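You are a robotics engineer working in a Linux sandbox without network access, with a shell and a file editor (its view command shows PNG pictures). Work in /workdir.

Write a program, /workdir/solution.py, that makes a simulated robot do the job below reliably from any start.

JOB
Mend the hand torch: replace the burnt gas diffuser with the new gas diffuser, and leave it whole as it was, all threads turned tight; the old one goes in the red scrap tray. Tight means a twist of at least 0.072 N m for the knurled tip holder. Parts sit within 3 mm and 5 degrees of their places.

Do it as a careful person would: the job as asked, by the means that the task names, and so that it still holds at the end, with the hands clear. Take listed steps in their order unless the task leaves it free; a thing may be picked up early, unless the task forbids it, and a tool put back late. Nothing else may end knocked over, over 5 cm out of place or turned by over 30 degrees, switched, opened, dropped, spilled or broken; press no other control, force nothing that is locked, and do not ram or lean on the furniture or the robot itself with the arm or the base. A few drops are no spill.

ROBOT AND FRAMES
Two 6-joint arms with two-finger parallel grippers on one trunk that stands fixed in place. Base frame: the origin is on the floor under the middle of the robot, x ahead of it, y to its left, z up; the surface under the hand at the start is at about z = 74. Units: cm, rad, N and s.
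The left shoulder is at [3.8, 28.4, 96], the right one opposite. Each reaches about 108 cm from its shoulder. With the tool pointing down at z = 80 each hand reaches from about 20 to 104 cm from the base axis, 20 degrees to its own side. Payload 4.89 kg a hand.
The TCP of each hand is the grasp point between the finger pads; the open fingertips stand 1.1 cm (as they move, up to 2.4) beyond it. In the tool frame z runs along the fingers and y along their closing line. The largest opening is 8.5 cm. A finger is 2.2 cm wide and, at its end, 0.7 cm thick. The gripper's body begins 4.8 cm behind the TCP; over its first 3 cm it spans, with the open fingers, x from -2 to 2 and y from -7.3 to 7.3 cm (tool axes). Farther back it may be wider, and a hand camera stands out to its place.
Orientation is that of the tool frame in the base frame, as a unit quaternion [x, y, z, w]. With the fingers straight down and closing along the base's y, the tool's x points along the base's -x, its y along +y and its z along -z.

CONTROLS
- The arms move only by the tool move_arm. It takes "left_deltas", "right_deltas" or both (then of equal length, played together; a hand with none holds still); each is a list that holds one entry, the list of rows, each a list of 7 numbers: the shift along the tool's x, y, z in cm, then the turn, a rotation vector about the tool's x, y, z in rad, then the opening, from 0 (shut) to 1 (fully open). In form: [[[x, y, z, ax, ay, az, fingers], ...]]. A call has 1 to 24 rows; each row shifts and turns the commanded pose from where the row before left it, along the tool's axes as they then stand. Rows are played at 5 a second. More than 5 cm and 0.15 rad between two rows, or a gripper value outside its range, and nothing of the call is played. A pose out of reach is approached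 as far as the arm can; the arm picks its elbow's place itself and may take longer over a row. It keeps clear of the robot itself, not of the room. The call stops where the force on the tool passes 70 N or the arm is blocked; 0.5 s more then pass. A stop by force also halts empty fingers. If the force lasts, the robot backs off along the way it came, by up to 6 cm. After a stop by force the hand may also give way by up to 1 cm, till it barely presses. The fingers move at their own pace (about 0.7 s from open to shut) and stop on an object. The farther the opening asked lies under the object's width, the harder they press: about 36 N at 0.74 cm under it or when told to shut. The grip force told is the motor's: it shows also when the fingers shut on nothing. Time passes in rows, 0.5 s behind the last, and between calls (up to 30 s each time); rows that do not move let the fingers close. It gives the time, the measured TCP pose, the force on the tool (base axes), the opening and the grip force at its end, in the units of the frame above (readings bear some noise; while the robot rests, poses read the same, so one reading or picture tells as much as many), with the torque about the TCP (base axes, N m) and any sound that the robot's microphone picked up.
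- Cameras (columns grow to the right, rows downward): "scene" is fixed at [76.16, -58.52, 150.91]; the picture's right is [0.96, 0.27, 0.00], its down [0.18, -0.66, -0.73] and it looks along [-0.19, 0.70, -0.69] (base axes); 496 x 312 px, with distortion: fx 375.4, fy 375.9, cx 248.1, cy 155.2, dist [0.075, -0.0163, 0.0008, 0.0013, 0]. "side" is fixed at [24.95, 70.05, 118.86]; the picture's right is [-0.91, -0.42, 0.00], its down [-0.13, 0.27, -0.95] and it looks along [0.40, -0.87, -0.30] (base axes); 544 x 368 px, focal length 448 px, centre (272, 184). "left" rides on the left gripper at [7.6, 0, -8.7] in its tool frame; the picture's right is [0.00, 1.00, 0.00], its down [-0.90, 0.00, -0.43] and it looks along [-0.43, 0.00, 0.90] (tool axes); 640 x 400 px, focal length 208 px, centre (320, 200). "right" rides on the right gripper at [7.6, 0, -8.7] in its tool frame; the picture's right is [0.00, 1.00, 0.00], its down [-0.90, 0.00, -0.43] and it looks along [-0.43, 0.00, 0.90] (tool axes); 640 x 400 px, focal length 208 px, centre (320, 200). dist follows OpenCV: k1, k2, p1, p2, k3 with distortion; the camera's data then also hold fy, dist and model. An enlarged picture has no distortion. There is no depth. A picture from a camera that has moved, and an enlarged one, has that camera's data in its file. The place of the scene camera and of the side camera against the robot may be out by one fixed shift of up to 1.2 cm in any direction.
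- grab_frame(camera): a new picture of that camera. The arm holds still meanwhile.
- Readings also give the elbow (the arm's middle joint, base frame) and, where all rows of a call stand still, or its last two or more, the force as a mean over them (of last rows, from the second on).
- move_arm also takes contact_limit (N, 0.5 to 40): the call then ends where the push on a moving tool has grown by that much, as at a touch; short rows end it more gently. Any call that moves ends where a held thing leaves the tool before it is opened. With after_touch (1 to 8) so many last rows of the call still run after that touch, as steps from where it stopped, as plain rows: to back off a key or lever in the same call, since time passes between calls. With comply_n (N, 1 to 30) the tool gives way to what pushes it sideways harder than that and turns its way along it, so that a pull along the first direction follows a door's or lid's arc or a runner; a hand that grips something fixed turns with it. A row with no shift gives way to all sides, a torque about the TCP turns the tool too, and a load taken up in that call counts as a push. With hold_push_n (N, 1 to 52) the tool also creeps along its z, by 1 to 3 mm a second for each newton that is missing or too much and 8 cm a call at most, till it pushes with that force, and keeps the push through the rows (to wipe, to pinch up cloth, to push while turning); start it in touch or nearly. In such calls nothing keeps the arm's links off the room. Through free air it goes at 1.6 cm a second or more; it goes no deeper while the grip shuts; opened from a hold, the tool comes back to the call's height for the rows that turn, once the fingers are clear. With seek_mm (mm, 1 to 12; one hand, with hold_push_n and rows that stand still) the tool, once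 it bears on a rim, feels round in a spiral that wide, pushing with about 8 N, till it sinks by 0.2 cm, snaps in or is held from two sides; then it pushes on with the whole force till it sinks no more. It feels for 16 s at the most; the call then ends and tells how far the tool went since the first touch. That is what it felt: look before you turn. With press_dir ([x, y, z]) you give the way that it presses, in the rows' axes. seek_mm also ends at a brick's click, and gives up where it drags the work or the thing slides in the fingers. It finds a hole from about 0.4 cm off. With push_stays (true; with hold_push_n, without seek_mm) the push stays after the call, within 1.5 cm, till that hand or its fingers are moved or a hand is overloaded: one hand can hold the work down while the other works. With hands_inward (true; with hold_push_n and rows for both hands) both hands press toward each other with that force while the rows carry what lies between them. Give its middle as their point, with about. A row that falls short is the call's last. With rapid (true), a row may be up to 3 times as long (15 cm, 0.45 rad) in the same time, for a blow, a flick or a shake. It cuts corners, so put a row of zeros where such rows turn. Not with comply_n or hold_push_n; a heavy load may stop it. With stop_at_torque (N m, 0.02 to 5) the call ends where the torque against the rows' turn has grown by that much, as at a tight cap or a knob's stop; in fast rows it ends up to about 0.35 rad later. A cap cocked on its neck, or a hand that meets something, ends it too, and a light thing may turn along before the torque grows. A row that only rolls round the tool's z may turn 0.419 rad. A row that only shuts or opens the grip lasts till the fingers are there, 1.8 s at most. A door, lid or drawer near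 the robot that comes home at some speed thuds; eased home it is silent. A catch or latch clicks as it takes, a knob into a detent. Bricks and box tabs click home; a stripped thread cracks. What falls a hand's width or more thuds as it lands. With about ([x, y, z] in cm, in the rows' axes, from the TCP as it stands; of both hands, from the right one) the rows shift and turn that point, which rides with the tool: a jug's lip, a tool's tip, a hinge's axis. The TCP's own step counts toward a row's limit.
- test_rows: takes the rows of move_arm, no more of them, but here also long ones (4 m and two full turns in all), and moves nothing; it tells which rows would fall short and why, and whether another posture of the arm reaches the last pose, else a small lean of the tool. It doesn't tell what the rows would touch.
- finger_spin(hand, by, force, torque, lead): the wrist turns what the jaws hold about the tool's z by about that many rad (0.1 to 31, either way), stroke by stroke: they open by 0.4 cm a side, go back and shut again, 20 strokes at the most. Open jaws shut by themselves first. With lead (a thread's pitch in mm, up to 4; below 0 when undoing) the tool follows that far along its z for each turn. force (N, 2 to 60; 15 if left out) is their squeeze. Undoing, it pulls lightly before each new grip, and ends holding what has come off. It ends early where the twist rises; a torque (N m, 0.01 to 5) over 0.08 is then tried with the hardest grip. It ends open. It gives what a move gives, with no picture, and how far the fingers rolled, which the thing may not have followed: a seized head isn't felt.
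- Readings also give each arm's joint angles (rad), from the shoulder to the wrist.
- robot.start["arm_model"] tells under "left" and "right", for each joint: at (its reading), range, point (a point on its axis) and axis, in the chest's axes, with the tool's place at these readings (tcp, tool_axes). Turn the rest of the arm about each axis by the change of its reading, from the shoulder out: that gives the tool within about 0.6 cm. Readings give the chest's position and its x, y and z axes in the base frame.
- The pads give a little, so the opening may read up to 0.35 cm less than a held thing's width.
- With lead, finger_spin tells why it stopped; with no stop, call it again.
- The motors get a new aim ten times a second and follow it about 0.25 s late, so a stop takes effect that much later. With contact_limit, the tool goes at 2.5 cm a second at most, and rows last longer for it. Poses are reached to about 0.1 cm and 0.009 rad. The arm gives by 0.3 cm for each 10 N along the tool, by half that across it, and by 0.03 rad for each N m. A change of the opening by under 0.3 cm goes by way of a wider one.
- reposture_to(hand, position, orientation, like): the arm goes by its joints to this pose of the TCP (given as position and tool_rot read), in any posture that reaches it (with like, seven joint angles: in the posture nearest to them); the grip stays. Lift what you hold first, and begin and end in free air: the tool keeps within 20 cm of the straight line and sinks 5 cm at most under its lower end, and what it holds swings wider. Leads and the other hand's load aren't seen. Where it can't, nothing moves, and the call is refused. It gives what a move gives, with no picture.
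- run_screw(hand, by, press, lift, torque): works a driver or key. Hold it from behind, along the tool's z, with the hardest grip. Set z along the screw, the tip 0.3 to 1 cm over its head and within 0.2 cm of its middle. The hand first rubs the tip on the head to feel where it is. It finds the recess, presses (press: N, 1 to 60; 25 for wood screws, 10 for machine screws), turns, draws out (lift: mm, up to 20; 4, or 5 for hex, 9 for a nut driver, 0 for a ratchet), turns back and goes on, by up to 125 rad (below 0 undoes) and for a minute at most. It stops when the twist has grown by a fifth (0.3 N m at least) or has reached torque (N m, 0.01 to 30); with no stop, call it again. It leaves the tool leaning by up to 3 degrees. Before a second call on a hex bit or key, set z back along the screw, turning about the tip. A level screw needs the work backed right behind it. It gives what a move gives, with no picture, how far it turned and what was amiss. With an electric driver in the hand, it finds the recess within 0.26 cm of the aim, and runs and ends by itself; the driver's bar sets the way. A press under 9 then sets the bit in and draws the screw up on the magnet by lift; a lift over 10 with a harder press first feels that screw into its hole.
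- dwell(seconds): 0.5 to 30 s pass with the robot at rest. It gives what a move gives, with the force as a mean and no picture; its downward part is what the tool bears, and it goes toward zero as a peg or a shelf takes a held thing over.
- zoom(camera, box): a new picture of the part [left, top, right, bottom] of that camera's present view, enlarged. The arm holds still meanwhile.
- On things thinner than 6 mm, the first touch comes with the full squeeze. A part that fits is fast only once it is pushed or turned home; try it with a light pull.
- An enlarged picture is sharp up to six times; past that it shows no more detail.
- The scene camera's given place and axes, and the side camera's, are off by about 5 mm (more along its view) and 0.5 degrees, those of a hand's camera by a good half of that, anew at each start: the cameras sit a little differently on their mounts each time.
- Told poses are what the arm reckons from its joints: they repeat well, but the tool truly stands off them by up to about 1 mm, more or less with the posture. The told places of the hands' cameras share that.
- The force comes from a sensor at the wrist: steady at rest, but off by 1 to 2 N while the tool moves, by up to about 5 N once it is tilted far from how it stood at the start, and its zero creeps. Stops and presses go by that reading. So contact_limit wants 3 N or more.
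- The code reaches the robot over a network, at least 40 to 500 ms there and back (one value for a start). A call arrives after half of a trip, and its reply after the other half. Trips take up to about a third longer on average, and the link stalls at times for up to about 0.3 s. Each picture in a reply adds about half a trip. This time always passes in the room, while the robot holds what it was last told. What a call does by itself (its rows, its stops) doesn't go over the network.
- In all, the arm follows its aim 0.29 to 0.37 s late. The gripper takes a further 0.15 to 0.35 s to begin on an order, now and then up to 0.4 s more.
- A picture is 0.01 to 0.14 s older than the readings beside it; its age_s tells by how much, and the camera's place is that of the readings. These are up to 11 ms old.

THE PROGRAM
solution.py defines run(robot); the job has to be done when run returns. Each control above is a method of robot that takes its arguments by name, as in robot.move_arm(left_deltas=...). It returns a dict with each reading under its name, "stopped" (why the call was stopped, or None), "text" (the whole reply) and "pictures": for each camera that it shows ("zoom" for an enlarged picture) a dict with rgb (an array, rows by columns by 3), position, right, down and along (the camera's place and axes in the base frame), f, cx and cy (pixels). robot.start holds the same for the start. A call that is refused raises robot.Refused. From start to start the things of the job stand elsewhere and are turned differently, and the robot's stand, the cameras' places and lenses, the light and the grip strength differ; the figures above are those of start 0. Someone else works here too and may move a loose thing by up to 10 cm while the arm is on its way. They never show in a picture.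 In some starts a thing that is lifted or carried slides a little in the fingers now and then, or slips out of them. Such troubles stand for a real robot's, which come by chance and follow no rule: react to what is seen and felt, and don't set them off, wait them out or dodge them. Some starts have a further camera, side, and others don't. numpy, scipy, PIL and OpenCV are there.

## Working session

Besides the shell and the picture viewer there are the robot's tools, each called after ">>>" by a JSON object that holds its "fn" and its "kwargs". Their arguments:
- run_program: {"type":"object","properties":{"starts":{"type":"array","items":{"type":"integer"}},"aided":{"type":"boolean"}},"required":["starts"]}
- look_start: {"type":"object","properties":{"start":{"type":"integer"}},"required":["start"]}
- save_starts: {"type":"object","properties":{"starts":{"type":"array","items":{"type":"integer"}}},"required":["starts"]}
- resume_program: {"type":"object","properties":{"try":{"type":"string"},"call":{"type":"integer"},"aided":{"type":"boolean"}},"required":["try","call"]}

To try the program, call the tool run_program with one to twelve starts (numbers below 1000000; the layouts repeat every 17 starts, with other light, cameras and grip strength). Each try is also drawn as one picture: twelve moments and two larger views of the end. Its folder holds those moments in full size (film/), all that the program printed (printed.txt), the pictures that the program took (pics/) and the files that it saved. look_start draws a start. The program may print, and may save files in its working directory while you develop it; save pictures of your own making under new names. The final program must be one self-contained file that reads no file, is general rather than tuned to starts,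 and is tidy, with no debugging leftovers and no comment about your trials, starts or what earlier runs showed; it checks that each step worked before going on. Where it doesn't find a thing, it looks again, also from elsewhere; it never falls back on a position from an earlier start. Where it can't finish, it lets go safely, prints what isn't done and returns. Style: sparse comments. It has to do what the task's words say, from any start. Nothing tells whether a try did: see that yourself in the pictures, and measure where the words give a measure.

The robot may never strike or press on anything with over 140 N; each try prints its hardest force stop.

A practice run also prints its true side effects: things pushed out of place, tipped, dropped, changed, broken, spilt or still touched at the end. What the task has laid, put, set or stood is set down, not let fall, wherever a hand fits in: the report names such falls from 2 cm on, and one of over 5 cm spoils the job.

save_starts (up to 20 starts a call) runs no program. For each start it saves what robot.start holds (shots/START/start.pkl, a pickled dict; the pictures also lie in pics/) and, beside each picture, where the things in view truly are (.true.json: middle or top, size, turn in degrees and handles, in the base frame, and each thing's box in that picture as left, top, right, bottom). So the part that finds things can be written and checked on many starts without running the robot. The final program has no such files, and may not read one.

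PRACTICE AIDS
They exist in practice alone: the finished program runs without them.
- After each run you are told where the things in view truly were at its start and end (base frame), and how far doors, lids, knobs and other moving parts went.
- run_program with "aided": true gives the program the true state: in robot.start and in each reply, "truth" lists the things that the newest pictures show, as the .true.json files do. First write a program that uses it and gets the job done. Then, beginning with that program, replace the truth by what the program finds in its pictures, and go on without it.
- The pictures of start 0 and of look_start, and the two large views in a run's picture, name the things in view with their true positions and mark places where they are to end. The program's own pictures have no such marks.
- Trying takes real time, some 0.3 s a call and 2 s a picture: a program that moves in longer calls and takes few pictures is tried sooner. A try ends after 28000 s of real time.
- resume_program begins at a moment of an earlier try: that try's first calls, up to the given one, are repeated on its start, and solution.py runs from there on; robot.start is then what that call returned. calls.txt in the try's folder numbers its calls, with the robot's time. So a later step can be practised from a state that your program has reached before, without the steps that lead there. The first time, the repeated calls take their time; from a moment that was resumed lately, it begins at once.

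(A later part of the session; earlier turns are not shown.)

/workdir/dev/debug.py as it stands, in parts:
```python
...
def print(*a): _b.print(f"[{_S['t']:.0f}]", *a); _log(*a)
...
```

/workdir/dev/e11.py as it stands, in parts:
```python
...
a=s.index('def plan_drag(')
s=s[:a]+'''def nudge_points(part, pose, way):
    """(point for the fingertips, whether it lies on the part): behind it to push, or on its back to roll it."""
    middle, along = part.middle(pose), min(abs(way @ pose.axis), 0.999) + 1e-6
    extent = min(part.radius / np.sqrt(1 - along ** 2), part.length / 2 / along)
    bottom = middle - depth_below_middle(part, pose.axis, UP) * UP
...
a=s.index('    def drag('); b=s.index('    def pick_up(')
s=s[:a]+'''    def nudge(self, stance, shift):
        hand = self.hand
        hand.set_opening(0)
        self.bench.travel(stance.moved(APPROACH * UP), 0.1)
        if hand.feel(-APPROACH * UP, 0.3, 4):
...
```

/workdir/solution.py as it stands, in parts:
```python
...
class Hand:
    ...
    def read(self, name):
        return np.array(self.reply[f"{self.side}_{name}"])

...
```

```bash
cd /workdir; sed -n 561,1130p solution.py
```

```text
        return self.centre + signs * (self.half + self.radius + 0.25) @ self.axes.T

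    def is_peg_in(self, point):
        return self.radius > 0 and distance(self.centre[:2], point[:2]) < 0.5 and self.centre[2] < point[2]


def block(place, u0, u1, w0, w1, h0, h1):
    low, high = np.array([[u0, w0, h0], [u1, w1, h1]], float)
    return Solid(place.to_base((low + high) / 2), turn(place.yaw * UP), (high - low) / 2)


def rod(a, b, radius):
    return Solid((a + b) / 2, frame_along(unit(b - a)), distance(a, b) / 2 * UP, radius)


def stud(place, u, w, top, radius):
    return rod(place.to_base([u, w, 0]), place.to_base([u, w, top - 0.6 * radius]), radius)


def cradle_solids(place):
    torch = [((0, 0, 11.5), (0, 0, 18.5), 1.4), ((0, 0, 10.6), (0, 0, 11), 1.45), ((0, 0, 9), (2, 0, 8), 0.85),
             ((2, 0, 8), (7, 0, 7.7), 0.85), ((9.5, 0, 6.8), (19, 0, 3.5), 1.9)]
    hose = [(19, 0, 3.5), (22, -1, 3), (28, -6, 1.5), (34, -12, 1.2), (43, -17, 1.2), (52, -32, 1.2)]
    rods = torch + [(a, b, 1.8) for a, b in zip(hose, hose[1:])]
    return ([block(place, -4, 19, -4, 4, 0, 0.6), block(place, 4, 6, -1.9, 1.9, 0, 9.9),
             block(place, 14, 16, -2.9, 2.9, 0, 7.8)]
            + [block(place, u - 0.5, u + 0.5, w - 0.5, w + 0.5, 0, 1.3) for u, w in product((-2.8, 17.8), (-2.8, 2.8))]
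            + [rod(place.to_base(a), place.to_base(b), radius) for a, b, radius in rods])


def tray_solids(place):
    return ([block(place, -6, 6, -4.5, 4.5, 0, 0.4)]
            + [block(place, u - 0.15, u + 0.15, -4.5, 4.5, 0, 2.5) for u in (-5.85, 5.85)]
            + [block(place, -6, 6, w - 0.15, w + 0.15, 0, 2.5) for w in (-4.35, 4.35)])


def peg_plate_solids(place):
    return [block(place, -9, 9, -2.5, 2.5, 0, 0.8), stud(place, 6, 0, 2.8, 1.0),
            stud(place, 0, 0, 1.8, 0.3), stud(place, -6, 0, 1.8, 0.3)]


def leaflet_solids(place):
    back = np.cross([0, 1, 0], LEAFLET_FACE)
    axes = turn(place.yaw * UP) @ np.column_stack([back, [0, 1, 0], LEAFLET_FACE])
    return [Solid(place.to_base(14.85 * LEAFLET_FACE + 6 * back), axes, np.array([6, 21, 14.85]), 0.2)]


def part_solids(part, pose):
    if part is HOLDER:
        return [rod(pose.at(0.5), pose.at(1.2), part.radius), rod(pose.at(1.5), pose.at(3.9), 0.4)]
    return [rod(pose.at(0.6 * part.radius), pose.at(part.length - 0.6 * part.radius), part.radius)]


def gaps(solids, points):
    """The distance from each point to the nearest solid, negative inside one."""
    columns = np.reshape(points, (-1, 3)).T.copy()
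    least = np.full(columns.shape[1], np.inf)
    for solid in solids:
        over = np.abs(solid.axes.T @ (columns - solid.centre[:, None])) - solid.half[:, None]
        gap = np.linalg.norm(np.maximum(over, 0), axis=0) + np.minimum(over.max(axis=0), 0)
        least = np.minimum(least, gap - solid.radius)
    return least.reshape(np.shape(points)[:-1])


def in_sight(solids, eye, points, margin=0.0):
    """Whether the lines from eye to the points are free, leaving out their last 1.5 cm."""
    steps = np.geomspace(1.5, 30, 24).reshape(-1, *[1] * np.ndim(points))
    return (gaps(solids, points + steps * unit(eye - points)) > margin * np.minimum(steps[..., 0] / 6, 1)).all(axis=0)


# ---------------------------------------------------------------- the shape of the hand

CAMERA = np.array([7.65, 0, -8.68])
CAMERA_AXES = np.column_stack([[0, 1, 0], [-0.9025, 0, -0.4307], [-0.4307, 0, 0.9025]])
FULL_OPENING = 8.5


@dataclass
class Stance:
    """A pose of the tool: fingers down, turned by yaw, then tipped round the closing line by pitch."""
    position: np.ndarray
    yaw: float = 0.0
    pitch: float = 0.0

    @property
    def axes(self):
        cy, sy, cp, sp = np.cos(self.yaw), np.sin(self.yaw), np.cos(self.pitch), np.sin(self.pitch)
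        return np.array([[-cy * cp, -sy, -cy * sp], [-sy * cp, cy, -sy * sp], [sp, 0, -cp]])

    def moved(self, shift):
        return Stance(self.position + shift, self.yaw, self.pitch)

    def at_height(self, z):
        return self.moved((z - self.position[2]) * UP)

    def points_like(self, other):
        return np.linalg.norm(self.axes - other.axes) < 0.6

    def to_base(self, pose):
        return Pose(self.position + self.axes @ pose.foot, self.axes @ pose.axis)

    def to_tool(self, pose):
        return Pose((pose.foot - self.position) @ self.axes, pose.axis @ self.axes)

    def toward(self, goal, step):
        """Even steps from here to the goal, none longer than step."""
        a, b = (np.array([*s.position, s.yaw, s.pitch]) for s in (self, goal))
        count = int(max(distance(a[:3], b[:3]) / step, distance(a[3:], b[3:]) / 0.135)) + 1
        return [Stance(x[:3], *x[3:]) for x in np.linspace(a, b, count + 1)[1:]]


def fingertip(opening):
    """How far the fingertips stand beyond the TCP."""
    return float(np.interp(opening, [0, 2, 4, 6, 8.5], [2.4, 2.38, 2.2, 1.85, 1.1]))


def hand_balls(opening):
    """The gripper and its camera as balls (x, y, z, radius) in the tool frame, with some room to spare."""
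    half, tip = opening / 2, fingertip(opening)
    balls = [(x, half + 0.38, tip - back, 0.38) for x in (-0.72, 0, 0.72) for back in (0.38, 1.1, 1.8, 2.5, 3.2)]
    balls += [(x, half + 0.9, tip - back, 0.55) for x in (-0.35, 0.35) for back in (1.1, 1.9, 2.7, 3.4)]
    for y, z in np.linspace((half + 2.4, tip - 4.2), (5.6 + 0.1 * opening, -6.6 - 0.17 * opening), 6):
        balls += [(x, y, z, 1.25) for x in (-0.5, 0.5)]
    for y, z in np.linspace((half + 0.7, tip - 4.6), (1.3, -7.5), 5):
        balls += [(x, y, z, 0.9) for x in (-1.3, 0, 1.3)]
    balls += [(0, 1, -6.5, 2.0), (0, 3, -8, 2.3)]
    balls += [(x, -y, z, r) for x, y, z, r in balls]
    balls += [(*point, 1.7) for point in circle(2.7, -10.5, 8)] + [(0, 0, z, 4.7) for z in (-12.5, -15, -17.5, -20)]
    return np.array(balls + [(-4.3, 0, -9.3, 2.3), (-4.3, 0, -11, 2.3), (8.5, 0, -10, 2.8), (5.5, 0, -11.3, 1.8)])


def part_balls(part, pose):
    heights = np.linspace(0.6 * part.radius, part.length - 0.6 * part.radius, int(part.length) + 1)
    return np.column_stack([pose.at(heights), part.radius_at(heights)])


@dataclass
class Space:
    """The solids round an arm whose first joint stands at the point shoulder."""
    solids: list
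    shoulder: np.ndarray

    @property
    def middle(self):
        """A point on the bench in the middle of the arm's range."""
        return np.array([*self.shoulder[:2] + [48, 32], BENCH_Z])

    @property
    def beside(self):
        """The same without the bench top, which is the first solid."""
        return Space(self.solids[1:], self.shoulder)

    @property
    def snug(self):
        """The same without the room to spare round the things on the bench."""
        things = [Solid(solid.centre, solid.axes, solid.half, solid.radius - 0.35) for solid in self.solids[2:]]
        return Space(self.solids[:2] + things, self.shoulder)

    def wrist(self, stance):
        """Points along the wrist, how far the arm is stretched, and how far the last two joints are turned."""
        along = stance.axes[:, 2]
        centre = stance.position - 24.2 * along
        dx, dy, _ = centre - self.shoulder
        bearing = np.arctan2(dy, dx) - np.arcsin(13.4 / max(np.hypot(dx, dy), 14))
        side = heading(bearing + np.pi / 2)
        knuckle = centre + 10 * unit(np.cross(side, along))
        forearm = knuckle - 12.7 * side
        points = np.vstack([np.linspace(centre, knuckle, 3), np.linspace(knuckle + 2 * side, forearm - 2 * side, 4)])
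        x, y, _ = (knuckle - centre) @ stance.axes
        roll = stance.yaw - bearing
        roll += np.angle(complex(x, y) * np.exp(-1j * roll))
        return points, distance(forearm, self.shoulder), abs(np.arcsin(side @ along)), abs(roll)

    def reaches(self, stance):
        """Whether the arm can take a stance with room in its joints."""
        _, stretch, bend, roll = self.wrist(stance)
        return bend < 1.0 and roll < 2.9 and 25 < stretch < 79

    def drawn_in(self, stance):
        """A stance, moved on its level toward the shoulder if the arm is too short for it."""
        inward = unit((self.shoulder - stance.position) * [1, 1, 0])
        stances = (stance.moved(by * inward) for by in range(40))
        return next((near for near in stances if self.wrist(near)[1] < 81), stance)

    def clearance(self, stances, balls):
        """The least gap from the wrist and the balls on the tool to the solids, or to the end of the arm's reach."""
        points, radii, slack = [], [], []
        for stance in stances:
            wrist, stretch, _, _ = self.wrist(stance)
            points += [wrist, stance.position + balls[:, :3] @ stance.axes.T]
            radii += [np.full(len(wrist), 6.0), balls[:, 3]]
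            slack.append(3 * (82 - stretch))
        return float(min(*slack, np.min(gaps(self.solids, np.vstack(points)) - np.concatenate(radii))))

    def room(self, corners, balls):
        return min(self.clearance([a] + a.toward(b, 1.5), balls) for a, b in zip(corners, corners[1:]))

    def gap_to_keep(self, end, balls):
        """On the way to or from a tight place, the hand may come about as near to things as it is there."""
        return np.clip(self.clearance([end], balls) - 0.3, -3, 0.5)

    def way_up(self, end, balls):
        """The room to spare, 0 at most, in rising from a stance; and how far the hand first draws back for it."""
        ways, gap = [], self.gap_to_keep(end, balls)
        for back in (0, 4, 8, 12):
            corner = end.moved(-back * end.axes[:, 2])
            spare = self.room([end, corner, self.drawn_in(corner.moved(15 * UP))], balls) - gap
            ways.append((min(spare, 0), [corner] if back else []))
            if spare >= 0:
                break
        return highest(ways)

    def open_above(self, stance, balls):
        return self.way_up(stance, balls)[0] > -0.2

    def fits(self, stance, balls, gap):
        return self.reaches(stance) and self.clearance([stance], balls) > gap and self.open_above(stance, balls)

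    def route(self, start, goal, balls):
        """Corners from start to goal: straight, over the top, or turning in the middle of the arm's range."""
        if self.room([start, goal], balls) > 1.5:
            return [goal]
        (_, outward), (entry, inward) = self.way_up(start, balls), self.way_up(goal, balls)
        ends, routes = [(outward or [start])[0], (inward or [goal])[0]], []
        for detour, rise in product((False, True), (0, 3, 6, 10, 15, 21, 28)):
            z = max(end.position[2] for end in ends) + rise
            first, last = tops = [self.drawn_in(end.at_height(z)) for end in ends]
            way = [first, *[Stance(self.middle, end.yaw, end.pitch).at_height(z) for end in ends if detour], last]
            spare = min(self.room(way, balls) - 1.5,
                        *(self.room([end, top], balls) - self.gap_to_keep(end, balls) for end, top in zip(ends, tops)))
            routes.append((spare - 0.3 * detour if spare < 0 else 0, outward + way + inward + [goal]))
            if spare >= 0:
                break
        spare, corners = highest(routes)
        if spare < -1.2 or entry < -0.6:
            raise Mishap("there is no free way for the hand")
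        return corners


# ---------------------------------------------------------------- choosing grasps

PITCH_RANGE = (-0.8, 0.97)  # for setting down; below 0 the camera hangs under the hand
YAWS = np.radians(range(-165, 211, 15))
PITCHES = (0, 0.2, -0.2, 0.3, -0.3, 0.4, -0.4, 0.5, -0.5, 0.62, -0.62, 0.79, -0.79, 0.95, -0.95)
APPROACH = 6.0


@dataclass
class Grasp:
    """How to take a part, and which way up it can be set down afterwards."""
    pose: Pose  # of the part, once the fingers have shut
    stance: Stance
    width: float
    opening: float
    retreat: np.ndarray
    up: np.ndarray
    stands: bool
    score: float


def pitch_for(up):
    """The pitch at which a direction of the tool frame points upward."""
    return float(np.arctan2(up[0], -up[2]))


def depth_below_middle(part, axis, up):
    rise = min(abs(axis @ up), 1.0)
    return rise * part.length / 2 + np.sqrt(1 - rise ** 2) * part.radius


def place_pads(solids, part, pose, axes, up, band, width, opening, gap):
    """The TCP at which the pads cover most of a band and keep a gap to all else, with that cover."""
    if band:
        zone, heights = pose.at(np.linspace(band.low, band.high, 21)), np.linspace(0, part.length, 30)
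        across = np.sqrt(np.maximum(part.radius_at(heights) ** 2 - (width / 2 + 0.08) ** 2, 0))
        sideways = np.outer(across, np.cross(pose.axis, axes[:, 1]))
        wider = np.vstack([(pose.at(heights) + side * sideways)[across > 0] for side in (-1, 0, 1)])
    else:
        zone, wider = part.middle(pose) + np.outer(np.linspace(-0.4, 0.4, 9), axes[:, 2]), np.zeros((0, 3))
    centre, tip = zone.mean(axis=0), fingertip(width)
    offsets = np.array(list(product(np.arange(-16, 17) * 0.07, [0], tip - np.arange(-8, 40) * 0.05)))

    def under_pads(points, margin):
        local = (points - centre) @ axes + offsets[:, None]
        return (np.abs(local[..., 0]) < 1.1 + margin) & (local[..., 2] < tip + margin) & (local[..., 2] > tip - 3.5)

    cover = under_pads(zone, -0.1).mean(axis=1) * distance(zone[0], zone[-1])
    corners = np.array(list(product((-1.1, 0, 1.1), np.outer((-1, 1), (width / 2, opening / 2 + 0.75)).flat, [tip])))
    corners = centre + (corners - offsets[:, None]) @ axes.T
    over_next_floor = (corners - part.middle(pose)) @ (axes @ up) + depth_below_middle(part, pose.axis @ axes, up)
    free = ((gaps(solids, corners).min(axis=1) > gap) & ~under_pads(wider, 0.22).any(axis=1)
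            & (over_next_floor.min(axis=1) > 0.05 + 0.2 * (abs(up[0]) < 0.1)))
    best = np.argmax(free * (1 + cover - 0.1 * distance(offsets, [0, 0, tip - 1.6])))
    return centre - axes @ offsets[best], cover[best] * free[best]


def grasp_directions(part, pose):
    """(yaw, pitch, band) for the ways in which the fingers can close on a part; no band means end to end."""
    if abs(pose.axis[2]) > 0.97:
        return product(YAWS, PITCHES, part.bands)
    along = np.arctan2(pose.axis[1], pose.axis[0])
    return [(along + k * np.pi / 2, pitch, band) for k in range(-4, 5) for pitch in PITCHES
            for band in ([None] if k % 2 else part.bands)]


def attitudes(part, held_axis, tool_up):
    """(merit, up in the tool frame, whether it then stands) for the ways to set a held part down."""
    across = unit(np.cross(held_axis, [0, 1, 0])) if abs(held_axis[1]) < 0.5 else tool_up
    ways = [(2, across, False), (2, -across, False), (5, held_axis, True)]
    if part is not HOLDER:
        ways.append((0, -held_axis, False))
    ways = [way for way in ways if abs(way[1][1]) < 0.5 and PITCH_RANGE[0] < pitch_for(way[1]) < PITCH_RANGE[1]]
    return [(0, up, stands) for _, up, stands in ways] if part is BURNT else ways


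def best_retreat(space, stance, balls, load):
    """The freer way out from a grasp, straight up or back along the fingers; None if neither is free."""
    def room(way):
        stances = [stance.moved(way * d) for d in (0, 1, 2, 3, 4.5, APPROACH)]
        return min(space.clearance(stances, balls), space.clearance(stances[2:], load) + 0.4)

    for gap, way in ranked((room(way), way) for way in (UP, -stance.axes[:, 2])):
        if gap >= 0.1 and space.open_above(stance.moved(APPROACH * way), np.vstack([balls, load])):
            return way
    return None


def plan_grasp(space, part, pose, wider=0.0, failed=()):
    """The best free grasp, or None. From the top is best, then one that lets the part be stood up."""
    near = [solid for solid in space.solids if gaps([solid], part.middle(pose)) < 7]
    itself = Space(part_solids(part, pose), space.shoulder)
    options = []
    for yaw, pitch, band in grasp_directions(part, pose):
        stance = Stance(part.middle(pose), yaw, pitch)
        if space.reaches(stance) and not any(stance.points_like(other) for other in failed):
            for merit, up, stands in attitudes(part, pose.axis @ stance.axes, stance.axes[2]):
                merit += 2 * (stands and abs(up[0]) < 0.1) - 1.4 * (band is None) - 0.15 * (band is not part.band)
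                merit -= 0.5 * abs(pitch) + 0.5 * abs(pitch_for(up)) + 0.15 * abs(yaw)
                options.append((merit, stance, band, up, stands))
    best = None
    for merit, stance, band, up, stands in ranked(options):
        if best and merit + 2.3 < best.score:
            break
        width = band.width if band else part.length
        for spare, gap in ((1.6, 0.15), (0.7, 0.15), (0.7, 0.5)):
            opening = min(width + spare + wider, FULL_OPENING)
            position, cover = place_pads(near, part, pose, stance.axes, up, band, width, opening, gap)
            stance = Stance(position, stance.yaw, stance.pitch)
            balls = np.vstack([hand_balls(opening), hand_balls(width)])
            palm = balls[balls[:, 2] < -5]
            if cover < 0.6 or space.clearance([stance], balls) < 0.1 or itself.clearance([stance], palm) < 0:
                continue
            aside = space.beside.clearance([stance], balls)
            score = merit + 0.6 * min(aside, 1.5) + min(cover, 1.2) + 0.2 * (spare > 1)
            if best is None or score > best.score:
                retreat = best_retreat(space, stance, balls, part_balls(part, stance.to_tool(pose)))
                if retreat is not None:
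                    best = Grasp(pose, stance, width, opening, retreat, up, stands, score)
    return best


def plan_any_grasp(space, part, pose, failed):
    """Where there is no room to take a lying part squarely, the closing fingers may swing it into line."""
    skews = (0,) if abs(pose.axis[2]) > 0.97 else (0, 0.3, -0.3, 0.55, -0.55)
    for room, skew in product((space, space.snug), skews):
        skewed = pose.swung(pose.at(part.band.middle), skew * UP)
        grasp = plan_grasp(room, part, skewed, 2.4 * abs(skew), failed)
        if grasp:
            return grasp
    return None


def ways_out(space, part, pose):
    """Level shifts that take a part toward open room without running it into anything; the best first."""
    body, things, span = part_balls(part, pose), space.beside.solids, np.arange(-30, 31) / 2
    shifts = np.stack(np.meshgrid(span, span, [0], indexing="ij"), axis=-1)
    low, high = ((gaps(things, body[:, :3] + shifts + lift * UP) - body[:, 3]).min(axis=-1) for lift in (0, 1))
    free, reached = low > min(low[30, 30], 0) - 0.3, high > 4
    cost = 0.5 * distance(pose.foot + shifts[:, :, 0], space.middle)
    for _ in range(40):
        cost += ~reached
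        reached = binary_dilation(reached, mask=free)
    ways = []
    for way in circle(0.5, count=12):
        cells = tuple(np.round(30 + 2 * np.outer(way[:2], np.arange(1, 9))).astype(int))
        steps = np.cumprod(free[cells]).sum()
        if steps > 2:
            ways.append((-cost[cells][steps - 1], steps * way))
    return [shift for _, shift in ranked(ways)]


def nudge_points(part, pose, way):
    """(point for the fingertips, their gap to the part): behind it to push, or on its back to roll it."""
    middle, along = part.middle(pose), min(abs(way @ pose.axis), 0.999) + 1e-6
    extent = min(part.radius / np.sqrt(1 - along ** 2), part.length / 2 / along)
    bottom = middle - depth_below_middle(part, pose.axis, UP) * UP
    points = [(bottom + rise * part.radius * UP - (extent + gap) * way, gap)
              for rise, gap in product((0.6, 1.3), (1.2, 2.2))]
    if abs(pose.axis[2]) < 0.5 and along < 0.55:
        points += [(pose.at(band.middle) + 0.5 * band.width * (0.6 * UP - 0.5 * way), 0) for band in part.bands]
    return points


def plan_nudges(space, part, pose):
    """Stances for the shut fingers, each with a shift that brings a part out into the open; the best first."""
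    balls, itself, yaws = hand_balls(0), Space(part_solids(part, pose), space.shoulder), sorted(YAWS[1::2], key=abs)

    def options(shift):
        for (point, gap), pitch, yaw in product(nudge_points(part, pose, unit(shift)), PITCHES, yaws):
            stance = Stance(point, yaw, pitch)
            stance = stance.moved(-stance.axes @ [-1.1 * np.sign(pitch), 0, fingertip(0)])
            descent = [stance.moved(rise * UP) for rise in (0, 1, 2, 4, APPROACH)]
            sweep = shift + 0.5 * gap * unit(shift)
            if space.reaches(stance) and (gap == 0 or itself.clearance(descent, balls) > 0.25):
                path = descent + stance.toward(stance.moved(sweep), 1.0)
                if space.snug.clearance(path, balls) > 0.25 and space.snug.open_above(descent[-1], balls):
                    yield stance, sweep

    for shift in ways_out(space, part, pose):
        yield from islice(options(shift), 1)
    raise Mishap(f"the fingers find no room round the {part.name}")


# ---------------------------------------------------------------- moving an arm

class Hand:
    """One arm with its gripper and camera. It knows which part it holds, and how."""

    def __init__(self, robot, side):
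        self.robot, self.side, self.reply = robot, side, robot.start
        self.opening = FULL_OPENING
        self.part = self.width = None
        self.held = self.up = None  # in the tool frame: the part's pose, and what is up when it is set down
        self.mount, self.gain = np.zeros(6), None

    def read(self, name):
        return np.array(self.reply[f"{self.side}_{name}"])

    @property
    def axes(self):
        return Rotation.from_quat(self.read("tool_rot")).as_matrix()

    @property
    def stance(self):
        axes, joints = self.axes, self.read("joint angles")
        yaw = np.arctan2(-axes[0, 1], axes[1, 1])
        wound = (joints[0] - joints[6]) * (1 if self.side == "right" else -1)
        yaw += 2 * np.pi * np.round((wound - yaw) / (2 * np.pi))
        return Stance(self.read("position"), yaw, np.arctan2(axes[2, 0], -axes[2, 2]))

    @property
    def load(self):
        """The held part's pose in the base frame."""
        return Pose(self.read("position") + self.axes @ self.held.foot, self.axes @ self.held.axis)

    def balls(self):
        """The hand with what it holds, also where that would be if it slid."""
        if not self.part:
            return hand_balls(self.opening)
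        poses = self.held, self.held.moved([0, 0, 0.3 * self.part.length * abs(self.held.axis[2])])
        return np.vstack([hand_balls(self.width)] + [part_balls(self.part, pose) for pose in poses])

    def solids(self):
        """The two fingers and the palm, which hide a part of every picture."""
        aside, tip = self.opening / 2 + 1.8, fingertip(self.opening)
        boxes = [([0, side * aside, tip - 3.5], [1.2, 1.8, 3.5]) for side in (-1, 1)] + [([0, 0, -6], [2, 8, 2])]
        return [Solid(self.read("position") + self.axes @ centre, self.axes, np.array(half)) for centre, half in boxes]

    def row(self, shift=(0, 0, 0), spin=(0, 0, 0)):
        return [float(value) for value in (*shift, *spin, self.opening / FULL_OPENING)]

    def play(self, rows, **options):
        """Play rows; False if something stopped them."""
        for first in range(0, len(rows), 24):
            self.reply = self.robot.move_arm(**{f"{self.side}_deltas": [rows[first:first + 24]]}, **options)
            stopped = self.reply["stopped"]
            if self.part and ("left the tool" in (stopped or "") or self.read("opening") < self.width - 0.5):
                name, self.part = self.part.name, None
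                raise Mishap(f"the {name} slipped out of the fingers")
            if stopped:
                return False
        return True

    def follow(self, corners, step=3.5, **options):
        rows, last, axes = [], self.stance, self.axes
        for corner in corners:
            for stance in last.toward(corner, step):
                rows.append(self.row((stance.position - last.position) @ axes,
                                     Rotation.from_matrix(axes.T @ stance.axes).as_rotvec()))
                last, axes = stance, stance.axes
            rows.append(self.row())
        return self.play(rows, **options)

    def go(self, corners, tolerance=0.3):
        """Move through free air and come to rest at the last corner."""
        goal = corners[-1]
        for _ in range(4):
            way = [self.stance] + corners
            if not self.follow(corners):
                self.retrace(way)
                raise Mishap("the hand met something")
            tip_error = distance(self.read("position") + 3 * self.axes[:, 2], goal.position + 3 * goal.axes[:, 2])
            error = max(tip_error, 2 * Rotation.from_matrix(self.axes.T @ goal.axes).magnitude())
            if error < tolerance:
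                return
            corners = [goal]
        if error > 0.5:
            raise Mishap("the hand did not reach its aim")

    def retrace(self, way):
        """Go back to the corner of a way that the hand passed last."""
        def offset(leg):
            return min(np.linalg.norm([*(stance.position - here.position), *(10 * stance.axes - 10 * here.axes).flat])
                       for stance in leg[0].toward(leg[1], 1.0))

        here = self.stance
        self.follow([min(zip(way, way[1:]), key=offset)[0]])

    def feel(self, shift, step=0.4, force=5.0):
        """Move slowly by a shift in the base frame; True if the hand touched something on the way."""
        count = int(np.linalg.norm(shift) / step) + 1
        return not self.play([self.row(shift @ self.axes / count)] * count, contact_limit=force)

    def set_opening(self, opening):
        if abs(opening - self.opening) > 0.01 or abs(opening - self.read("opening")) > 0.3:
            self.opening = opening
            self.play([self.row()])

    def grip(self, part, pose, width, up=-UP):
        """Close on a part; False if what the fingers meet is not as wide as it should be."""
        self.opening = max(width - 0.85, 0)
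        self.play([self.row()])
        if self.read("grasp_force") < 5 and self.read("opening") > self.opening + 0.3:
            self.play([self.row()] * 3)
        if not -0.35 < self.read("opening") - width < 0.2 + 0.02 * width or self.read("grasp_force") < 5:
            return False
        self.part, self.width, self.up = part, width, up
        self.note_load(pose)
        return True

    def note_load(self, pose):
        """Remember where the held part is; the fingers keep it midway between them."""
        middle = (self.part.middle(pose) - self.read("position")) @ self.axes * [1, 0, 1]
        axis = pose.axis @ self.axes
        self.held = Pose(middle - self.part.length / 2 * axis, axis)

    def release(self, opening):
        self.part = None
        self.set_opening(min(opening, FULL_OPENING))

    def spin(self, **options):
        """Turn what is between the jaws; why the fingers stopped, if they did."""
        self.part = None
        self.reply = self.robot.finger_spin(hand=self.side, force=20, **options)
        self.opening = min(float(self.read("opening")), FULL_OPENING)
        return self.reply["stopped"] or ""

    def picture(self):
        return View(self.robot.grab_frame(camera=self.side)["pictures"][self.side], self.mount, self.gain)

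    def close_up(self, point, span):
        """An enlarged picture of span cm round a point."""
        x, y, z = ((point - self.read("position")) @ self.axes - CAMERA) @ CAMERA_AXES
        height = int(np.clip(208 * span / z, 70, 400)) // 5 * 5
        width = height * 8 // 5
        left = int(np.clip(320 + 208 * x / z - width / 2, 0, 640 - width))
        top = int(np.clip(200 + 208 * y / z - height / 2, 0, 400 - height))
        reply = self.robot.zoom(camera=self.side, box=[left, top, left + width, top + height])
        return View(reply["pictures"]["zoom"], self.mount, self.gain)
```

```bash
cd /workdir; sed -n 1131,1730p solution.py
```

```text
# ---------------------------------------------------------------- looking over the bench

class Bench:
    """What is known of the things on the bench, and the ways to look for them."""

    FURNITURE = {"cradle": (CRADLE, cradle_solids), "tray": (TRAY, tray_solids),
                 "peg plate": (PEG_PLATE, peg_plate_solids), "leaflet": (LEAFLET, leaflet_solids)}

    def __init__(self, robot, hand):
        self.hand = hand
        self.shoulder = np.add(robot.start["chest position"], robot.start["arm_model"][hand.side]["point"][0])
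        self.level, self.corners = BENCH_Z, ROOM.copy()
        self.places = {}
        self.poses = {}
        self.views = []

    def solids(self, but=(), fence_margin=1.0):
        """The bench top, the fence along its right edge, and the things that stand on it."""
        top, fence = Place(self.level * UP, 0), self.corners[0, 1] + fence_margin
        solids = [block(top, 0, 200, -200, 200, -10, 0), block(top, 0, 200, -200, fence, 0, 200)]
        for name, place in self.places.items():
            solids += self.FURNITURE[name][1](place) if name not in but else []
        for part, pose in self.poses.items():
            solids += part_solids(part, pose) if part not in but else []
        return solids

    def space(self, but=()):
        return Space(self.solids(but), self.shoulder)

    def torch(self, height):
        """The point of the torch head's axis at a height over the bench."""
        return self.places["cradle"].to_base(height * UP)

    def local(self, name, point):
        place = self.places[name]
        return (point - place.origin) @ turn(place.yaw * UP)

    def covers(self, name, point, u0, u1, w):
        if name not in self.places:
            return False
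        u, across, _ = self.local(name, point)
        return u0 < u < u1 and abs(across) < w

    def on_top(self, points, margin):
        low, high = self.corners
        return ((points[..., :2] > low + margin) & (points[..., :2] < high - margin)).all(axis=-1)

    def floor_under(self, point):
        tops = [0.6 * self.covers("cradle", point, -4, 19, 4), 0.8 * self.covers("peg plate", point, -9, 9, 2.5),
                0.4 * self.covers("tray", point, -6, 6, 4.5)]
        return np.array([point[0], point[1], self.level + max(tops)])

    def travel(self, goal, tolerance=0.3):
        space = Space(self.solids(fence_margin=-0.5), self.shoulder)
        self.hand.go(space.route(self.hand.stance, goal, self.hand.balls()), tolerance)

    def place_furniture(self, views, names):
        """Update the places of those things that the views show well; their names."""
        found = []
        for name in names:
            place, score = find_place(views, self.FURNITURE[name][0], self.level)
            if score > 0.5:
                self.places[name] = place
                found.append(name)
        return found

    def look(self):
        """A full picture; loose furniture that it shows elsewhere gets its new place."""
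        view = self.hand.picture()
        self.views = self.views[-2:] + [view]
        self.corners[0, 0] = min(self.corners[0, 0], bench_corners([view], self.level)[0, 0])
        for name in ("tray", "peg plate", "leaflet"):
            place, score = find_place([view], self.FURNITURE[name][0], self.level)
            if score > 0.75 and (name not in self.places or distance(place.origin, self.places[name].origin) > 1.5):
                self.places[name] = place
        return view

    def lookout(self, x, y):
        """A stance high over the bench, about x and y from the torch head."""
        stances = [Stance(self.torch(32) + [x - back, y, 0]) for back in range(0, 30, 2)]
        return next(filter(self.space().reaches, stances), stances[-1])

    def lookouts(self, near):
        """All the lookouts, beginning with the one that best sees a point."""
        stances = [self.lookout(x, y) for x, y in product((-19, 3), (-20, -2, 16))]
        return sorted(stances, key=lambda stance: distance(stance.position, near + [3, -4, 0]))

    def survey(self, start_views):
        """Find the furniture, and the torch head precisely."""
        views = list(start_views)
        for spot in ([55, -20, 112], [70, 0, 112], [50, 15, 112], None):
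            if "cradle" in self.place_furniture(views, self.FURNITURE):
                break
            if spot is None:
                raise GiveUp("the torch was not found")
            self.travel(Stance(np.array(spot, float)))
            views = [self.hand.picture()]
        self.hand.gain = views[-1].gain
        self.views = []
        for x, y in ((-12, -16), (0, -6), (-6, 12)):
            self.travel(self.lookout(x, y))
            self.views.append(self.hand.picture())
        mouth = self.calibrate()
        self.level = mouth[2] - MOUTH_HEIGHT
        for view in self.views:
            view.set_mount(self.hand.mount)
        self.corners = bench_corners(self.views, self.level)
        self.place_furniture(self.views, self.FURNITURE)
        self.places["cradle"].origin = mouth - MOUTH_HEIGHT * UP

    def calibrate(self):
        """Look at the shroud's mouth from all round, to fix both its place and the camera's mount."""
        guess, sights = self.torch(MOUTH_HEIGHT), []
        for yaw, pitch, *offset in ((0, 0, 0, 0, 12), (0, 0, 4, 6, 6), (0, 0, 4, -6, 6), (0, -0.6, 0, 0, 6),
                                    (-1.57, -0.3, 0, 0, 6), (-1.57, 0.4, 0, 0, 6), (1.57, 0, 0, 0, 6), (0, 0, 0, 0, 6)):
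            stance = Stance(guess, yaw, pitch)
            stance = stance.moved(-stance.axes @ offset)
            if self.space().fits(stance, self.hand.balls(), 1):
                self.travel(stance)
                view = self.hand.close_up(guess, 6)
                rim = mouth_rim(view, guess)
                if rim is not None:
                    sights.append((view, rim))
                    guess = view.on_level(rim, guess[2]).mean(axis=0)
        if len(sights) < 5:
            raise Mishap("the shroud's mouth was not seen well")
        mouth, mount, misfit = solve_mount(sights, guess)
        if misfit > 0.05:
            raise Mishap("the views of the shroud's mouth disagree")
        self.hand.mount = mount
        return mouth

    def viewpoint(self, part, point, views):
        """The nearest free stance with a clear view of a point, from another side than the views had."""
        now, space, options = self.hand.stance, self.space(but=[part]), []
        offsets = product((1.5, 8), (-7, 0, 7), (11, 17, 25, 33))
        for yaw, pitch, (x, y, height) in product(np.arange(-3, 4) * 0.8, (0, -0.4), offsets):
            stance = Stance(point, yaw, pitch)
            stance = stance.moved(-stance.axes @ [x, y, height + part.length / 2])
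            eye = stance.position + stance.axes @ CAMERA
            if all(distance(unit(eye - point), unit(view.eye - point)) > 0.38 for view in views):
                effort = 0.25 * distance(stance.position, now.position) + 3 * abs(yaw - now.yaw) + 2 * abs(yaw)
                options.append((height + x / 2 + 30 * abs(pitch) + effort, stance, eye))
        options.sort(key=lambda option: option[0])
        balls = np.vstack([self.hand.balls(), hand_balls(0)])
        for margin, (_, stance, eye) in product((1.5, 0.5, -0.3), options):
            if in_sight(space.solids, eye, point, margin) and self.space().fits(stance, balls, 1.6):
                return stance
        return None

    def measure(self, part, spot):
        """The pose of a part that rests near a spot, from two close looks; None if it is not there."""
        point, reach, views, matches = spot + 1.2 * UP, 1.5 + 0.2 * part.length, [], []
        while len(views) < 2 or (len(views) < 4 and matches[0][0] > 0.6):
            stance = self.viewpoint(part, point, views)
            if stance is None:
                break
            self.travel(stance)
            views.append(self.hand.close_up(point, 5 + 1.3 * part.length))
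            if not matches:
                matches = identify(views[0], part, spot, reach)
                if matches[0][0] < 0.35:
                    break
                point = part.middle(matches[0][1])
                continue
            pair = [views[0], views[-1]]
            score, pose = triangulate(pair, part, matches)
            if score < 0.7:
                matches_later = identify(pair[1], part, spot, reach)
                score, pose = highest([(score, pose), triangulate(pair[::-1], part, matches_later)])
            middle = part.middle(pose)
            if score > 0.55 and middle[2] > self.floor_under(middle)[2] + 0.6 * part.radius:
                if abs(pose.axis[2]) > 0.995:
                    axis = np.sign(pose.axis[2]) * UP
                    pose = Pose(middle - part.length / 2 * axis, axis)
                return right_way_up(pair, part, pose) if part is NEW else pose
        return None

    def spots(self, view, part):
        """The places where a full picture may show a part, likeliest first."""
        things = self.solids(but=[part])[2:]
        solids = [solid for solid in things if solid.centre[2] > self.level + 0.5] + self.hand.solids()
        points = likely_points(view, part, self.level, solids + things[:1] * (part in (NEW, SHROUD)))
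        behind = view.on_level(view.project(points), self.level)
        return [self.floor_under(point) for point in points[self.on_top(behind, 1)]][:6]

    def search(self, part, near):
        """Look for a part from one lookout after another, and last on the cradle's pale plate."""
        tried = []
        for stance in self.lookouts(near):
            self.travel(stance)
            view, likely = self.look(), []
            for spot in self.spots(view, part):
                if all(distance(spot, other) > 1.5 for other in tried):
                    close = self.hand.close_up(spot + UP, 5 + 1.3 * part.length)
                    likely.append(identify(close, part, spot, 1.5 + 0.3 * part.length)[0])
                    if likely[-1][0] > 0.7:
                        break
            for score, pose in ranked(likely):
                if score > 0.4:
                    tried.append(self.floor_under(part.middle(pose)))
                    pose = self.measure(part, tried[-1])
                    if pose:
                        return pose
        for u, w in product((-2, 1.5, 5, 8.5, 12), (-2, 2)):
            pose = self.measure(part, self.places["cradle"].to_base([u, w, 0.6]))
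            if pose:
                return pose
        return None

    def locate(self, part, near):
        """The present pose of a loose part; where it was last seen comes first."""
        pose = None
        if part in self.poses:
            near = part.middle(self.poses[part])
            pose = self.measure(part, self.floor_under(near))
        if pose is None:
            self.poses.pop(part, None)
            pose = self.search(part, near)
        if pose is None:
            raise Mishap(f"the {part.name} was not found")
        self.poses[part] = pose
        return pose

    def free_spots(self, near):
        """Bare places in easy reach, with room round them; near ones that the last look showed come first."""
        space, grid = self.space(), product(np.arange(36, 86, 2.0), np.arange(-36, 22, 2.0), [self.level])
        points = np.array([point for point in grid if space.reaches(Stance(point + 30 * UP))])
        patch = points[:, None] + np.vstack([circle(radius, count=12) for radius in (1, 2, 3.5, 5)])
        bare = np.array([view.sample(view.mask("bench"), patch) > 0.5 for view in self.views])
        room = gaps(space.beside.solids, points + 2 * UP)
        cost = distance(points[:, :2], near[:2]) + 3 * np.maximum(11 - room, 0) + 20 * ~bare[-1].all(axis=1)
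        usable = bare.any(axis=0).all(axis=1) & (room > 5) & self.on_top(points, 12)
        return [points[k] for k in np.argsort(cost) if usable[k]]


# ---------------------------------------------------------------- the job

TIGHTENING = (0.11, 0.11, 0.11, 0.095, 0.085)  # N m for each run of strokes; the last ones suit a weak grip


class Job:
    def __init__(self, robot):
        self.robot = robot
        self.hand, self.idle_hand = Hand(robot, "right"), Hand(robot, "left")
        self.bench = Bench(robot, self.hand)
        self.failed = []  # the stances that have not brought the present part into the hand

    def steps(self):
        return [("find the torch", self.prepare),
                ("find the new gas diffuser", lambda: self.bench.locate(NEW, self.bench.torch(0) - [0, 10, 0])),
                ("take off the gas shroud", lambda: self.remove(SHROUD)),
                ("unscrew the tip holder", lambda: self.remove(HOLDER)),
                ("put the burnt gas diffuser in the scrap tray", self.scrap),
                ("fit the new gas diffuser", self.fit_diffuser),
                ("screw the tip holder on tight", self.fit_holder),
                ("press the gas shroud on", self.fit_shroud),
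                ("check the scrap tray", self.scrap)]

    def attempt(self, step):
        for _ in range(12):
            try:
                return step()
            except (Mishap, self.robot.Refused, ValueError, IndexError, cv2.error) as trouble:
                print(f"Trouble: {trouble}.")
                self.back_off()
        raise GiveUp("a step failed too often")

    def back_off(self):
        """Let go of what was gripped amiss, and draw a low hand back or up, whichever is freer."""
        hand, stance, space = self.hand, self.hand.stance, self.bench.space()
        try:
            if not hand.part and hand.read("grasp_force") > 3:
                hand.release(hand.read("opening") + 0.8)
            if stance.position[2] < self.bench.level + MOUTH_HEIGHT + 8:
                _, shift = highest((space.room([stance.moved(shift / 3), stance.moved(shift)], hand.balls()), shift)
                                   for shift in (-APPROACH * stance.axes[:, 2], APPROACH * UP))
                hand.feel(shift, 0.5, 15)
        except Mishap as trouble:
            print(f"Trouble: {trouble}.")

    def prepare(self):
        self.idle_hand.go([Stance(np.array([48.0, 45.0, 118.0]))], 1.0)
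        self.bench.survey(View(self.robot.start["pictures"][side]) for side in ("left", "right"))

    # ------------------------------------------------------------ loose parts

    def nudge(self, stance, shift):
        hand = self.hand
        hand.set_opening(0)
        self.bench.travel(stance.moved(APPROACH * UP), 0.1)
        if hand.feel(-APPROACH * UP, 0.3, 4):
            hand.follow([hand.stance.moved(-0.25 * UP)])
        hand.feel(shift, 0.3, 15)
        self.back_off()

    def find_grasp(self, part):
        """Locate a part and choose a grasp; one that is hemmed in is first nudged out into the open."""
        bench, nudges = self.bench, None
        for _ in range(6):
            before = bench.poses.get(part)
            pose = bench.locate(part, self.hand.stance.position)
            space, middle = bench.space(but=[part]), part.middle(pose)
            if before is None or distance(part.middle(before), middle) > 0.5:
                self.failed, nudges = [], None
            space.solids = [solid for solid in space.solids if not solid.is_peg_in(middle)]
            grasp = plan_any_grasp(space, part, pose, self.failed)
            if grasp:
                return pose, space, grasp
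            nudges = nudges or plan_nudges(space, part, pose)
            self.nudge(*next(nudges))
        raise Mishap(f"the {part.name} is hemmed in")

    def pick_up(self, part):
        hand, bench = self.hand, self.bench
        pose, space, grasp = self.find_grasp(part)
        self.failed.append(grasp.stance)
        hand.set_opening(grasp.opening)
        bench.travel(grasp.stance.moved(APPROACH * grasp.retreat), 0.05)
        view = hand.close_up(part.middle(pose), 3 + part.length)
        if in_sight(space.solids, view.eye, part.middle(pose), 1.0):
            if likeness(view, part, refine([view], part, pose)) < 0.25:
                raise Mishap(f"the {part.name} is no longer where it was")
        hand.feel(grasp.stance.position - hand.stance.position, 0.5)
        if distance(hand.stance.position, grasp.stance.position) > 0.3:
            raise Mishap(f"the fingers touched something by the {part.name}")
        if not hand.grip(part, grasp.pose, grasp.width, grasp.up):
            raise Mishap(f"the fingers missed the {part.name}")
        del bench.poses[part]
        self.failed.clear()
        hand.follow([hand.stance.moved(APPROACH * grasp.retreat)], 1.5)

    def check_grip(self):
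        """See how the held part sits in the fingers now; False if that cannot be made out."""
        hand, part = self.hand, self.hand.part
        view = hand.close_up(part.middle(hand.load), 2.5 + 0.8 * part.length)
        seen = fit_held(view, part, hand.load, hand.axes)
        if edge_support(view, part, seen) < 0.5:
            return False
        before = hand.held.axis
        hand.note_load(seen)
        swing = np.cross(before, hand.held.axis)
        pitch = np.clip(pitch_for(turn(swing) @ hand.up), *PITCH_RANGE)
        hand.up = np.array([np.sin(pitch), 0, -np.cos(pitch)])
        if abs(swing[1]) > 0.12:
            raise Mishap(f"the {part.name} has swung in the fingers")
        return True

    def stance_over(self, point, yaw):
        """The stance in which the held part rests on a point the right way up, or is as low as the hand allows."""
        part, held, up = self.hand.part, self.hand.held, self.hand.up
        stance, balls = Stance(np.zeros(3), yaw, pitch_for(up)), hand_balls(self.hand.width)
        x, y, z = stance.axes @ part.middle(held)
        height = max(depth_below_middle(part, held.axis, up) - z, *(balls[:, 3] - balls[:, :3] @ stance.axes[2]))
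        return stance.moved(point + [-x, -y, height])

    def lower(self, point, yaw):
        """Set the held part down on a point and draw back."""
        hand, bench, part = self.hand, self.bench, self.hand.part
        bench.travel(self.stance_over(point, yaw).moved((2 + 0.35 * part.length) * UP))
        seen = self.check_grip()
        goal = self.stance_over(point, yaw)
        if seen:
            hand.go([goal.moved(1.2 * UP)], 0.1)
        touched = hand.feel((point[2] - hand.stance.position[2]) * UP, 0.25)
        if not touched or (seen and hand.stance.position[2] > goal.position[2] + 0.6):
            raise Mishap(f"the {part.name} did not come to rest where it should")
        bench.poses[part] = hand.load
        hand.release(hand.width + 1.4)
        hand.go([hand.stance.moved(APPROACH * unit(UP - hand.axes[:, 2]))])

    def resting_places(self, space):
        """(point, yaw) for the ways to set the held part down on the bare bench; the best first."""
        hand, balls = self.hand, hand_balls(self.hand.width + 1.4)
        yaws = sorted(np.arange(-6, 8) * 0.4, key=lambda yaw: abs(yaw) + 0.3 * abs(yaw - hand.stance.yaw))
        for point, yaw in product(self.bench.free_spots(hand.stance.position), yaws):
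            stance = self.stance_over(point, yaw)
            stances = [stance, stance.moved(APPROACH * unit(UP - stance.axes[:, 2]))]
            if space.beside.clearance(stances, balls) > 2.5 and space.fits(stance.moved(0.4 * UP), balls, 0):
                yield point, yaw

    def set_aside(self):
        """Set the held part down on a bare place, if possible on one from which it can be taken up well."""
        hand, bench, passed = self.hand, self.bench, []
        bench.look()
        space = bench.space()
        for point, yaw in islice(self.resting_places(space), 200):
            pose = self.stance_over(point, yaw).to_base(hand.held)
            grasps = (plan_grasp(space, hand.part, pose.swung(point, by * UP)) for by in (-0.2, 0.2))
            if all(grasp and (grasp.stands or pose.axis[2] < -0.9) for grasp in grasps):
                return self.lower(point, yaw)
            passed.append((point, yaw))
        if not passed:
            bench.travel(bench.lookouts(hand.stance.position)[1])
            raise Mishap(f"there is no bare place for the {hand.part.name}")
        return self.lower(*passed[0])

    def fetch(self, part):
        """End with the part held from its top, standing it up first if need be."""
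        for _ in range(5):
            self.take(part)
            axis = self.hand.held.axis
            over_torch = Stance(self.bench.torch(MOUTH_HEIGHT + 10), 0, pitch_for(axis))
            if axis[2] < (-0.95 if self.bench.space().reaches(over_torch) else -0.998):
                return
            self.set_aside()
        raise Mishap(f"the {part.name} could not be taken from its top")

    # ------------------------------------------------------------ at the torch

    def grip_on_torch(self, part, lifted=0.0):
        """Close the fingers where the part belongs; whether it is there."""
        hand, bench = self.hand, self.bench
        pose = Pose(bench.torch(part.seat + lifted), UP)
        goal = Stance(pose.at(part.band.low + fingertip(part.width)))
        offset = hand.stance.position - goal.position
        if np.hypot(*offset[:2]) < 0.5 and offset[2] < 2.5:
            hand.set_opening(part.width + 1.6)
        else:
            bench.travel(Stance(bench.torch(MOUTH_HEIGHT + 5)))
            hand.set_opening(FULL_OPENING)
        hand.go([goal.at_height(hand.stance.position[2])], 0.04)
        hand.feel(goal.position - hand.stance.position, 0.5)
        if distance(hand.stance.position, goal.position) > 0.4:
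            raise Mishap("the fingers touched something on the torch")
        hand.go([goal], 0.04)
        if hand.grip(part, pose, part.width):
            return True
        hand.set_opening(part.width + 1.6)
        self.rise()
        return False

    def rise(self):
        """Go straight up till the fingers and what they hold are clear of the torch."""
        hand = self.hand
        below = max(2.4, hand.held.foot[2] if hand.part else 0)
        hand.follow([hand.stance.at_height(self.bench.torch(MOUTH_HEIGHT + 2 + below)[2])], 2.0)

    def unscrew(self):
        hand = self.hand
        held = hand.held
        for _ in range(4):
            if "come off" in hand.spin(by=-31, lead=-1.25):
                break
        if not hand.grip(HOLDER, hand.stance.to_base(held), HOLDER.width):
            raise Mishap("the tip holder is not in the fingers")
        if hand.feel(1.2 * UP, 0.15, 8):
            hand.release(HOLDER.width + 1.6)
            raise Mishap("the tip holder is still on its thread")

    def take(self, part):
        """End with the part in the hand. One that has no known place on the bench may be on the torch."""
        if self.hand.part:
            return
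        if part not in self.bench.poses and self.grip_on_torch(part):
            if part is HOLDER:
                self.unscrew()
            elif self.hand.feel(1.2 * UP, 0.2, 30 if part is SHROUD else 10) and part is not SHROUD:
                self.hand.release(part.width + 1.6)
                raise Mishap(f"the {part.name} is stuck")
            self.rise()
        else:
            self.pick_up(part)

    def remove(self, part):
        if part not in self.bench.poses:
            self.take(part)
            self.set_aside()

    def find_tray(self):
        """Look at the tray from over it, till it is seen where it was thought to be."""
        bench = self.bench
        lookouts = bench.lookouts(bench.places.get("tray", bench.places["cradle"]).origin)
        for _ in range(4):
            before = bench.places.get("tray")
            if before:
                bench.travel(Stance(before.to_base([0, 0, 20]) - [4, 0, 0]))
            if before and bench.place_furniture([self.hand.picture()], ["tray"]):
                if distance(before.origin, bench.places["tray"].origin) < 1.5:
                    return
            else:
                bench.travel(lookouts.pop(0))
                bench.place_furniture([self.hand.picture()], ["tray"])
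        raise Mishap("the scrap tray was not found")

    def scrap(self):
        hand, bench = self.hand, self.bench
        if BURNT not in bench.poses or not self.in_tray():
            self.take(BURNT)
            self.find_tray()
            space, balls = bench.space(), hand_balls(hand.width + 1.4)
            point = bench.places["tray"].to_base([0, 0, 0.4])
            stances = filter(space.reaches, (self.stance_over(point + UP, yaw) for yaw in np.arange(-6, 8) * 0.4))
            best = max(stances, key=lambda stance: min(space.clearance([stance], balls), 1.0) - 0.1 * abs(stance.yaw))
            self.lower(point, best.yaw)
            if not self.in_tray():
                raise Mishap("the burnt gas diffuser is not in the tray")

    def in_tray(self):
        self.find_tray()
        pose = self.bench.locate(BURNT, self.bench.places["tray"].origin)
        return self.bench.covers("tray", BURNT.middle(pose), -5.2, 5.2, 3.7)

    def slide_on(self, part, entry, depth):
        """Bring a part over the torch and lower it till its foot is near the height depth."""
        hand, bench = self.hand, self.bench
        self.fetch(part)
        hand.up = hand.held.axis
        hover = 1 + 0.4 * part.length
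        bench.travel(self.stance_over(bench.torch(MOUTH_HEIGHT + 1 + hover), 0))
        hand.go([self.stance_over(bench.torch(entry + hover), 0)])
        self.check_grip()
        hand.go([self.stance_over(bench.torch(entry + 0.6), 0)], 0.03)

        def left_to_go():
            return hand.load.foot[2] - bench.torch(depth)[2]

        hand.feel(-(left_to_go() + 0.2) * UP, 0.25)
        for seeks in range(4):
            if left_to_go() > 0.25:
                self.check_grip()
            if left_to_go() < 0.25 or "heard: snap" in hand.reply["text"]:
                return
            if seeks < 3:
                hand.play([hand.row()] * 2, hold_push_n=10, seek_mm=4, press_dir=list(-UP @ hand.axes))
        self.rise()
        self.set_aside()
        raise Mishap(f"the {part.name} did not go on")

    def fit_diffuser(self):
        self.slide_on(NEW, STUD_TOP, NEW.seat)
        self.let_go(NEW)

    def fit_holder(self):
        hand = self.hand
        self.slide_on(HOLDER, STUD_TOP, HOLDER.seat + 0.5)
        hand.release(HOLDER.width + 1.6)
        if not self.grip_on_torch(HOLDER, 0.5):
            raise Mishap("the tip holder fell off the stud")
        tight = any("torque" in hand.spin(by=31, lead=1.25, torque=torque) for torque in TIGHTENING)
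        self.let_go(HOLDER)
        if not tight:
            raise Mishap("the tip holder did not come tight")

    def fit_shroud(self):
        self.slide_on(SHROUD, HOLDER.seat + HOLDER.length, SHROUD.seat + 0.4)
        self.hand.play([self.hand.row()] * 5, hold_push_n=20)
        self.let_go(SHROUD)

    def let_go(self, part):
        self.hand.release(part.width + 1.6)
        self.rise()
        if not self.is_seated(part):
            raise Mishap(f"the {part.name} does not sit in its place")

    def is_seated(self, part):
        """Whether a part is seen from two sides to sit in its place on the torch."""
        bench, views = self.bench, []
        seated = Pose(bench.torch(part.seat), UP)
        self.hand.set_opening(FULL_OPENING)
        for side in (-5, 5):
            bench.travel(Stance(bench.torch(MOUTH_HEIGHT + 4.5) + [-3, side, 0]))
            views.append(self.hand.close_up(part.middle(seated), 2.5 + 0.8 * part.length))
        fits = [fit_edges(views, part, Pose(seated.at(rise), UP), np.diag([0.03, 0.03, 0.3]), [], (0.15, 0.08, 0.06))
                for rise in (0, 0.3, 0.6)]
        support, pose = highest((np.mean([edge_support(view, part, fit) for view in views]), fit) for fit in fits)
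        return support > 0.45 and abs(pose.foot[2] - seated.foot[2]) < 0.2

    def leave(self):
        hand = self.hand
        try:
            with suppress(GiveUp):
                self.attempt(lambda: hand.part and self.set_aside())
            if hand.part:
                hand.feel((self.bench.level - hand.stance.position[2]) * UP, 0.5)
                hand.release(hand.width + 1.4)
                hand.feel(APPROACH * UP, 0.5, 15)
            self.bench.travel(Stance(np.array([48.0, -22.0, 112.0])))
        except (Mishap, self.robot.Refused) as trouble:
            print(f"The hand could not be drawn clear: {trouble}.")


def run(robot):
    job = Job(robot)
    steps = job.steps()
    try:
        while steps:
            job.attempt(steps[0][1])
            steps.pop(0)
        print("The torch is mended.")
    except GiveUp as reason:
        print(f"Stopped, as {reason}. Not done: {'; '.join(name for name, _ in steps)}.")
    job.leave()
```

```bash
cd /workdir; python3 - <<'E'
import ast,re,collections
src=open('solution.py').read()
t=ast.parse(src)
names=set()
for n in ast.walk(t):
    if isinstance(n,(ast.FunctionDef,ast.ClassDef)): names.add(n.name)
    if isinstance(n,ast.Name) and isinstance(n.ctx,ast.Store): names.add(n.id)
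    if isinstance(n,ast.Attribute) and isinstance(n.ctx,ast.Store): names.add(n.attr)
    if isinstance(n,ast.alias): names.add(n.asname or n.name)
for k in sorted(names):
    if len(re.findall(r'\b'+re.escape(k)+r'\b',src))<2: print('once:',k)
# unused locals / args
for f in ast.walk(t):
    if isinstance(f,ast.FunctionDef):
        st={n.id for n in ast.walk(f) if isinstance(n,ast.Name) and isinstance(n.ctx,ast.Store)}|{a.arg for a in f.args.args}
        ld={n.id for n in ast.walk(f) if isinstance(n,ast.Name) and isinstance(n.ctx,ast.Load)}
        u=st-ld-{'_','self'}
        if u: print(f.name,u)
E
grep -n -i -E 'truth|open\(|debug|trial run|start [0-9]|earlier|imwrite|pickle' solution.py; md5sum solution.py
```

```text
once: __post_init__
a27397789162b6115c20f6af55eaa1c1  solution.py
```

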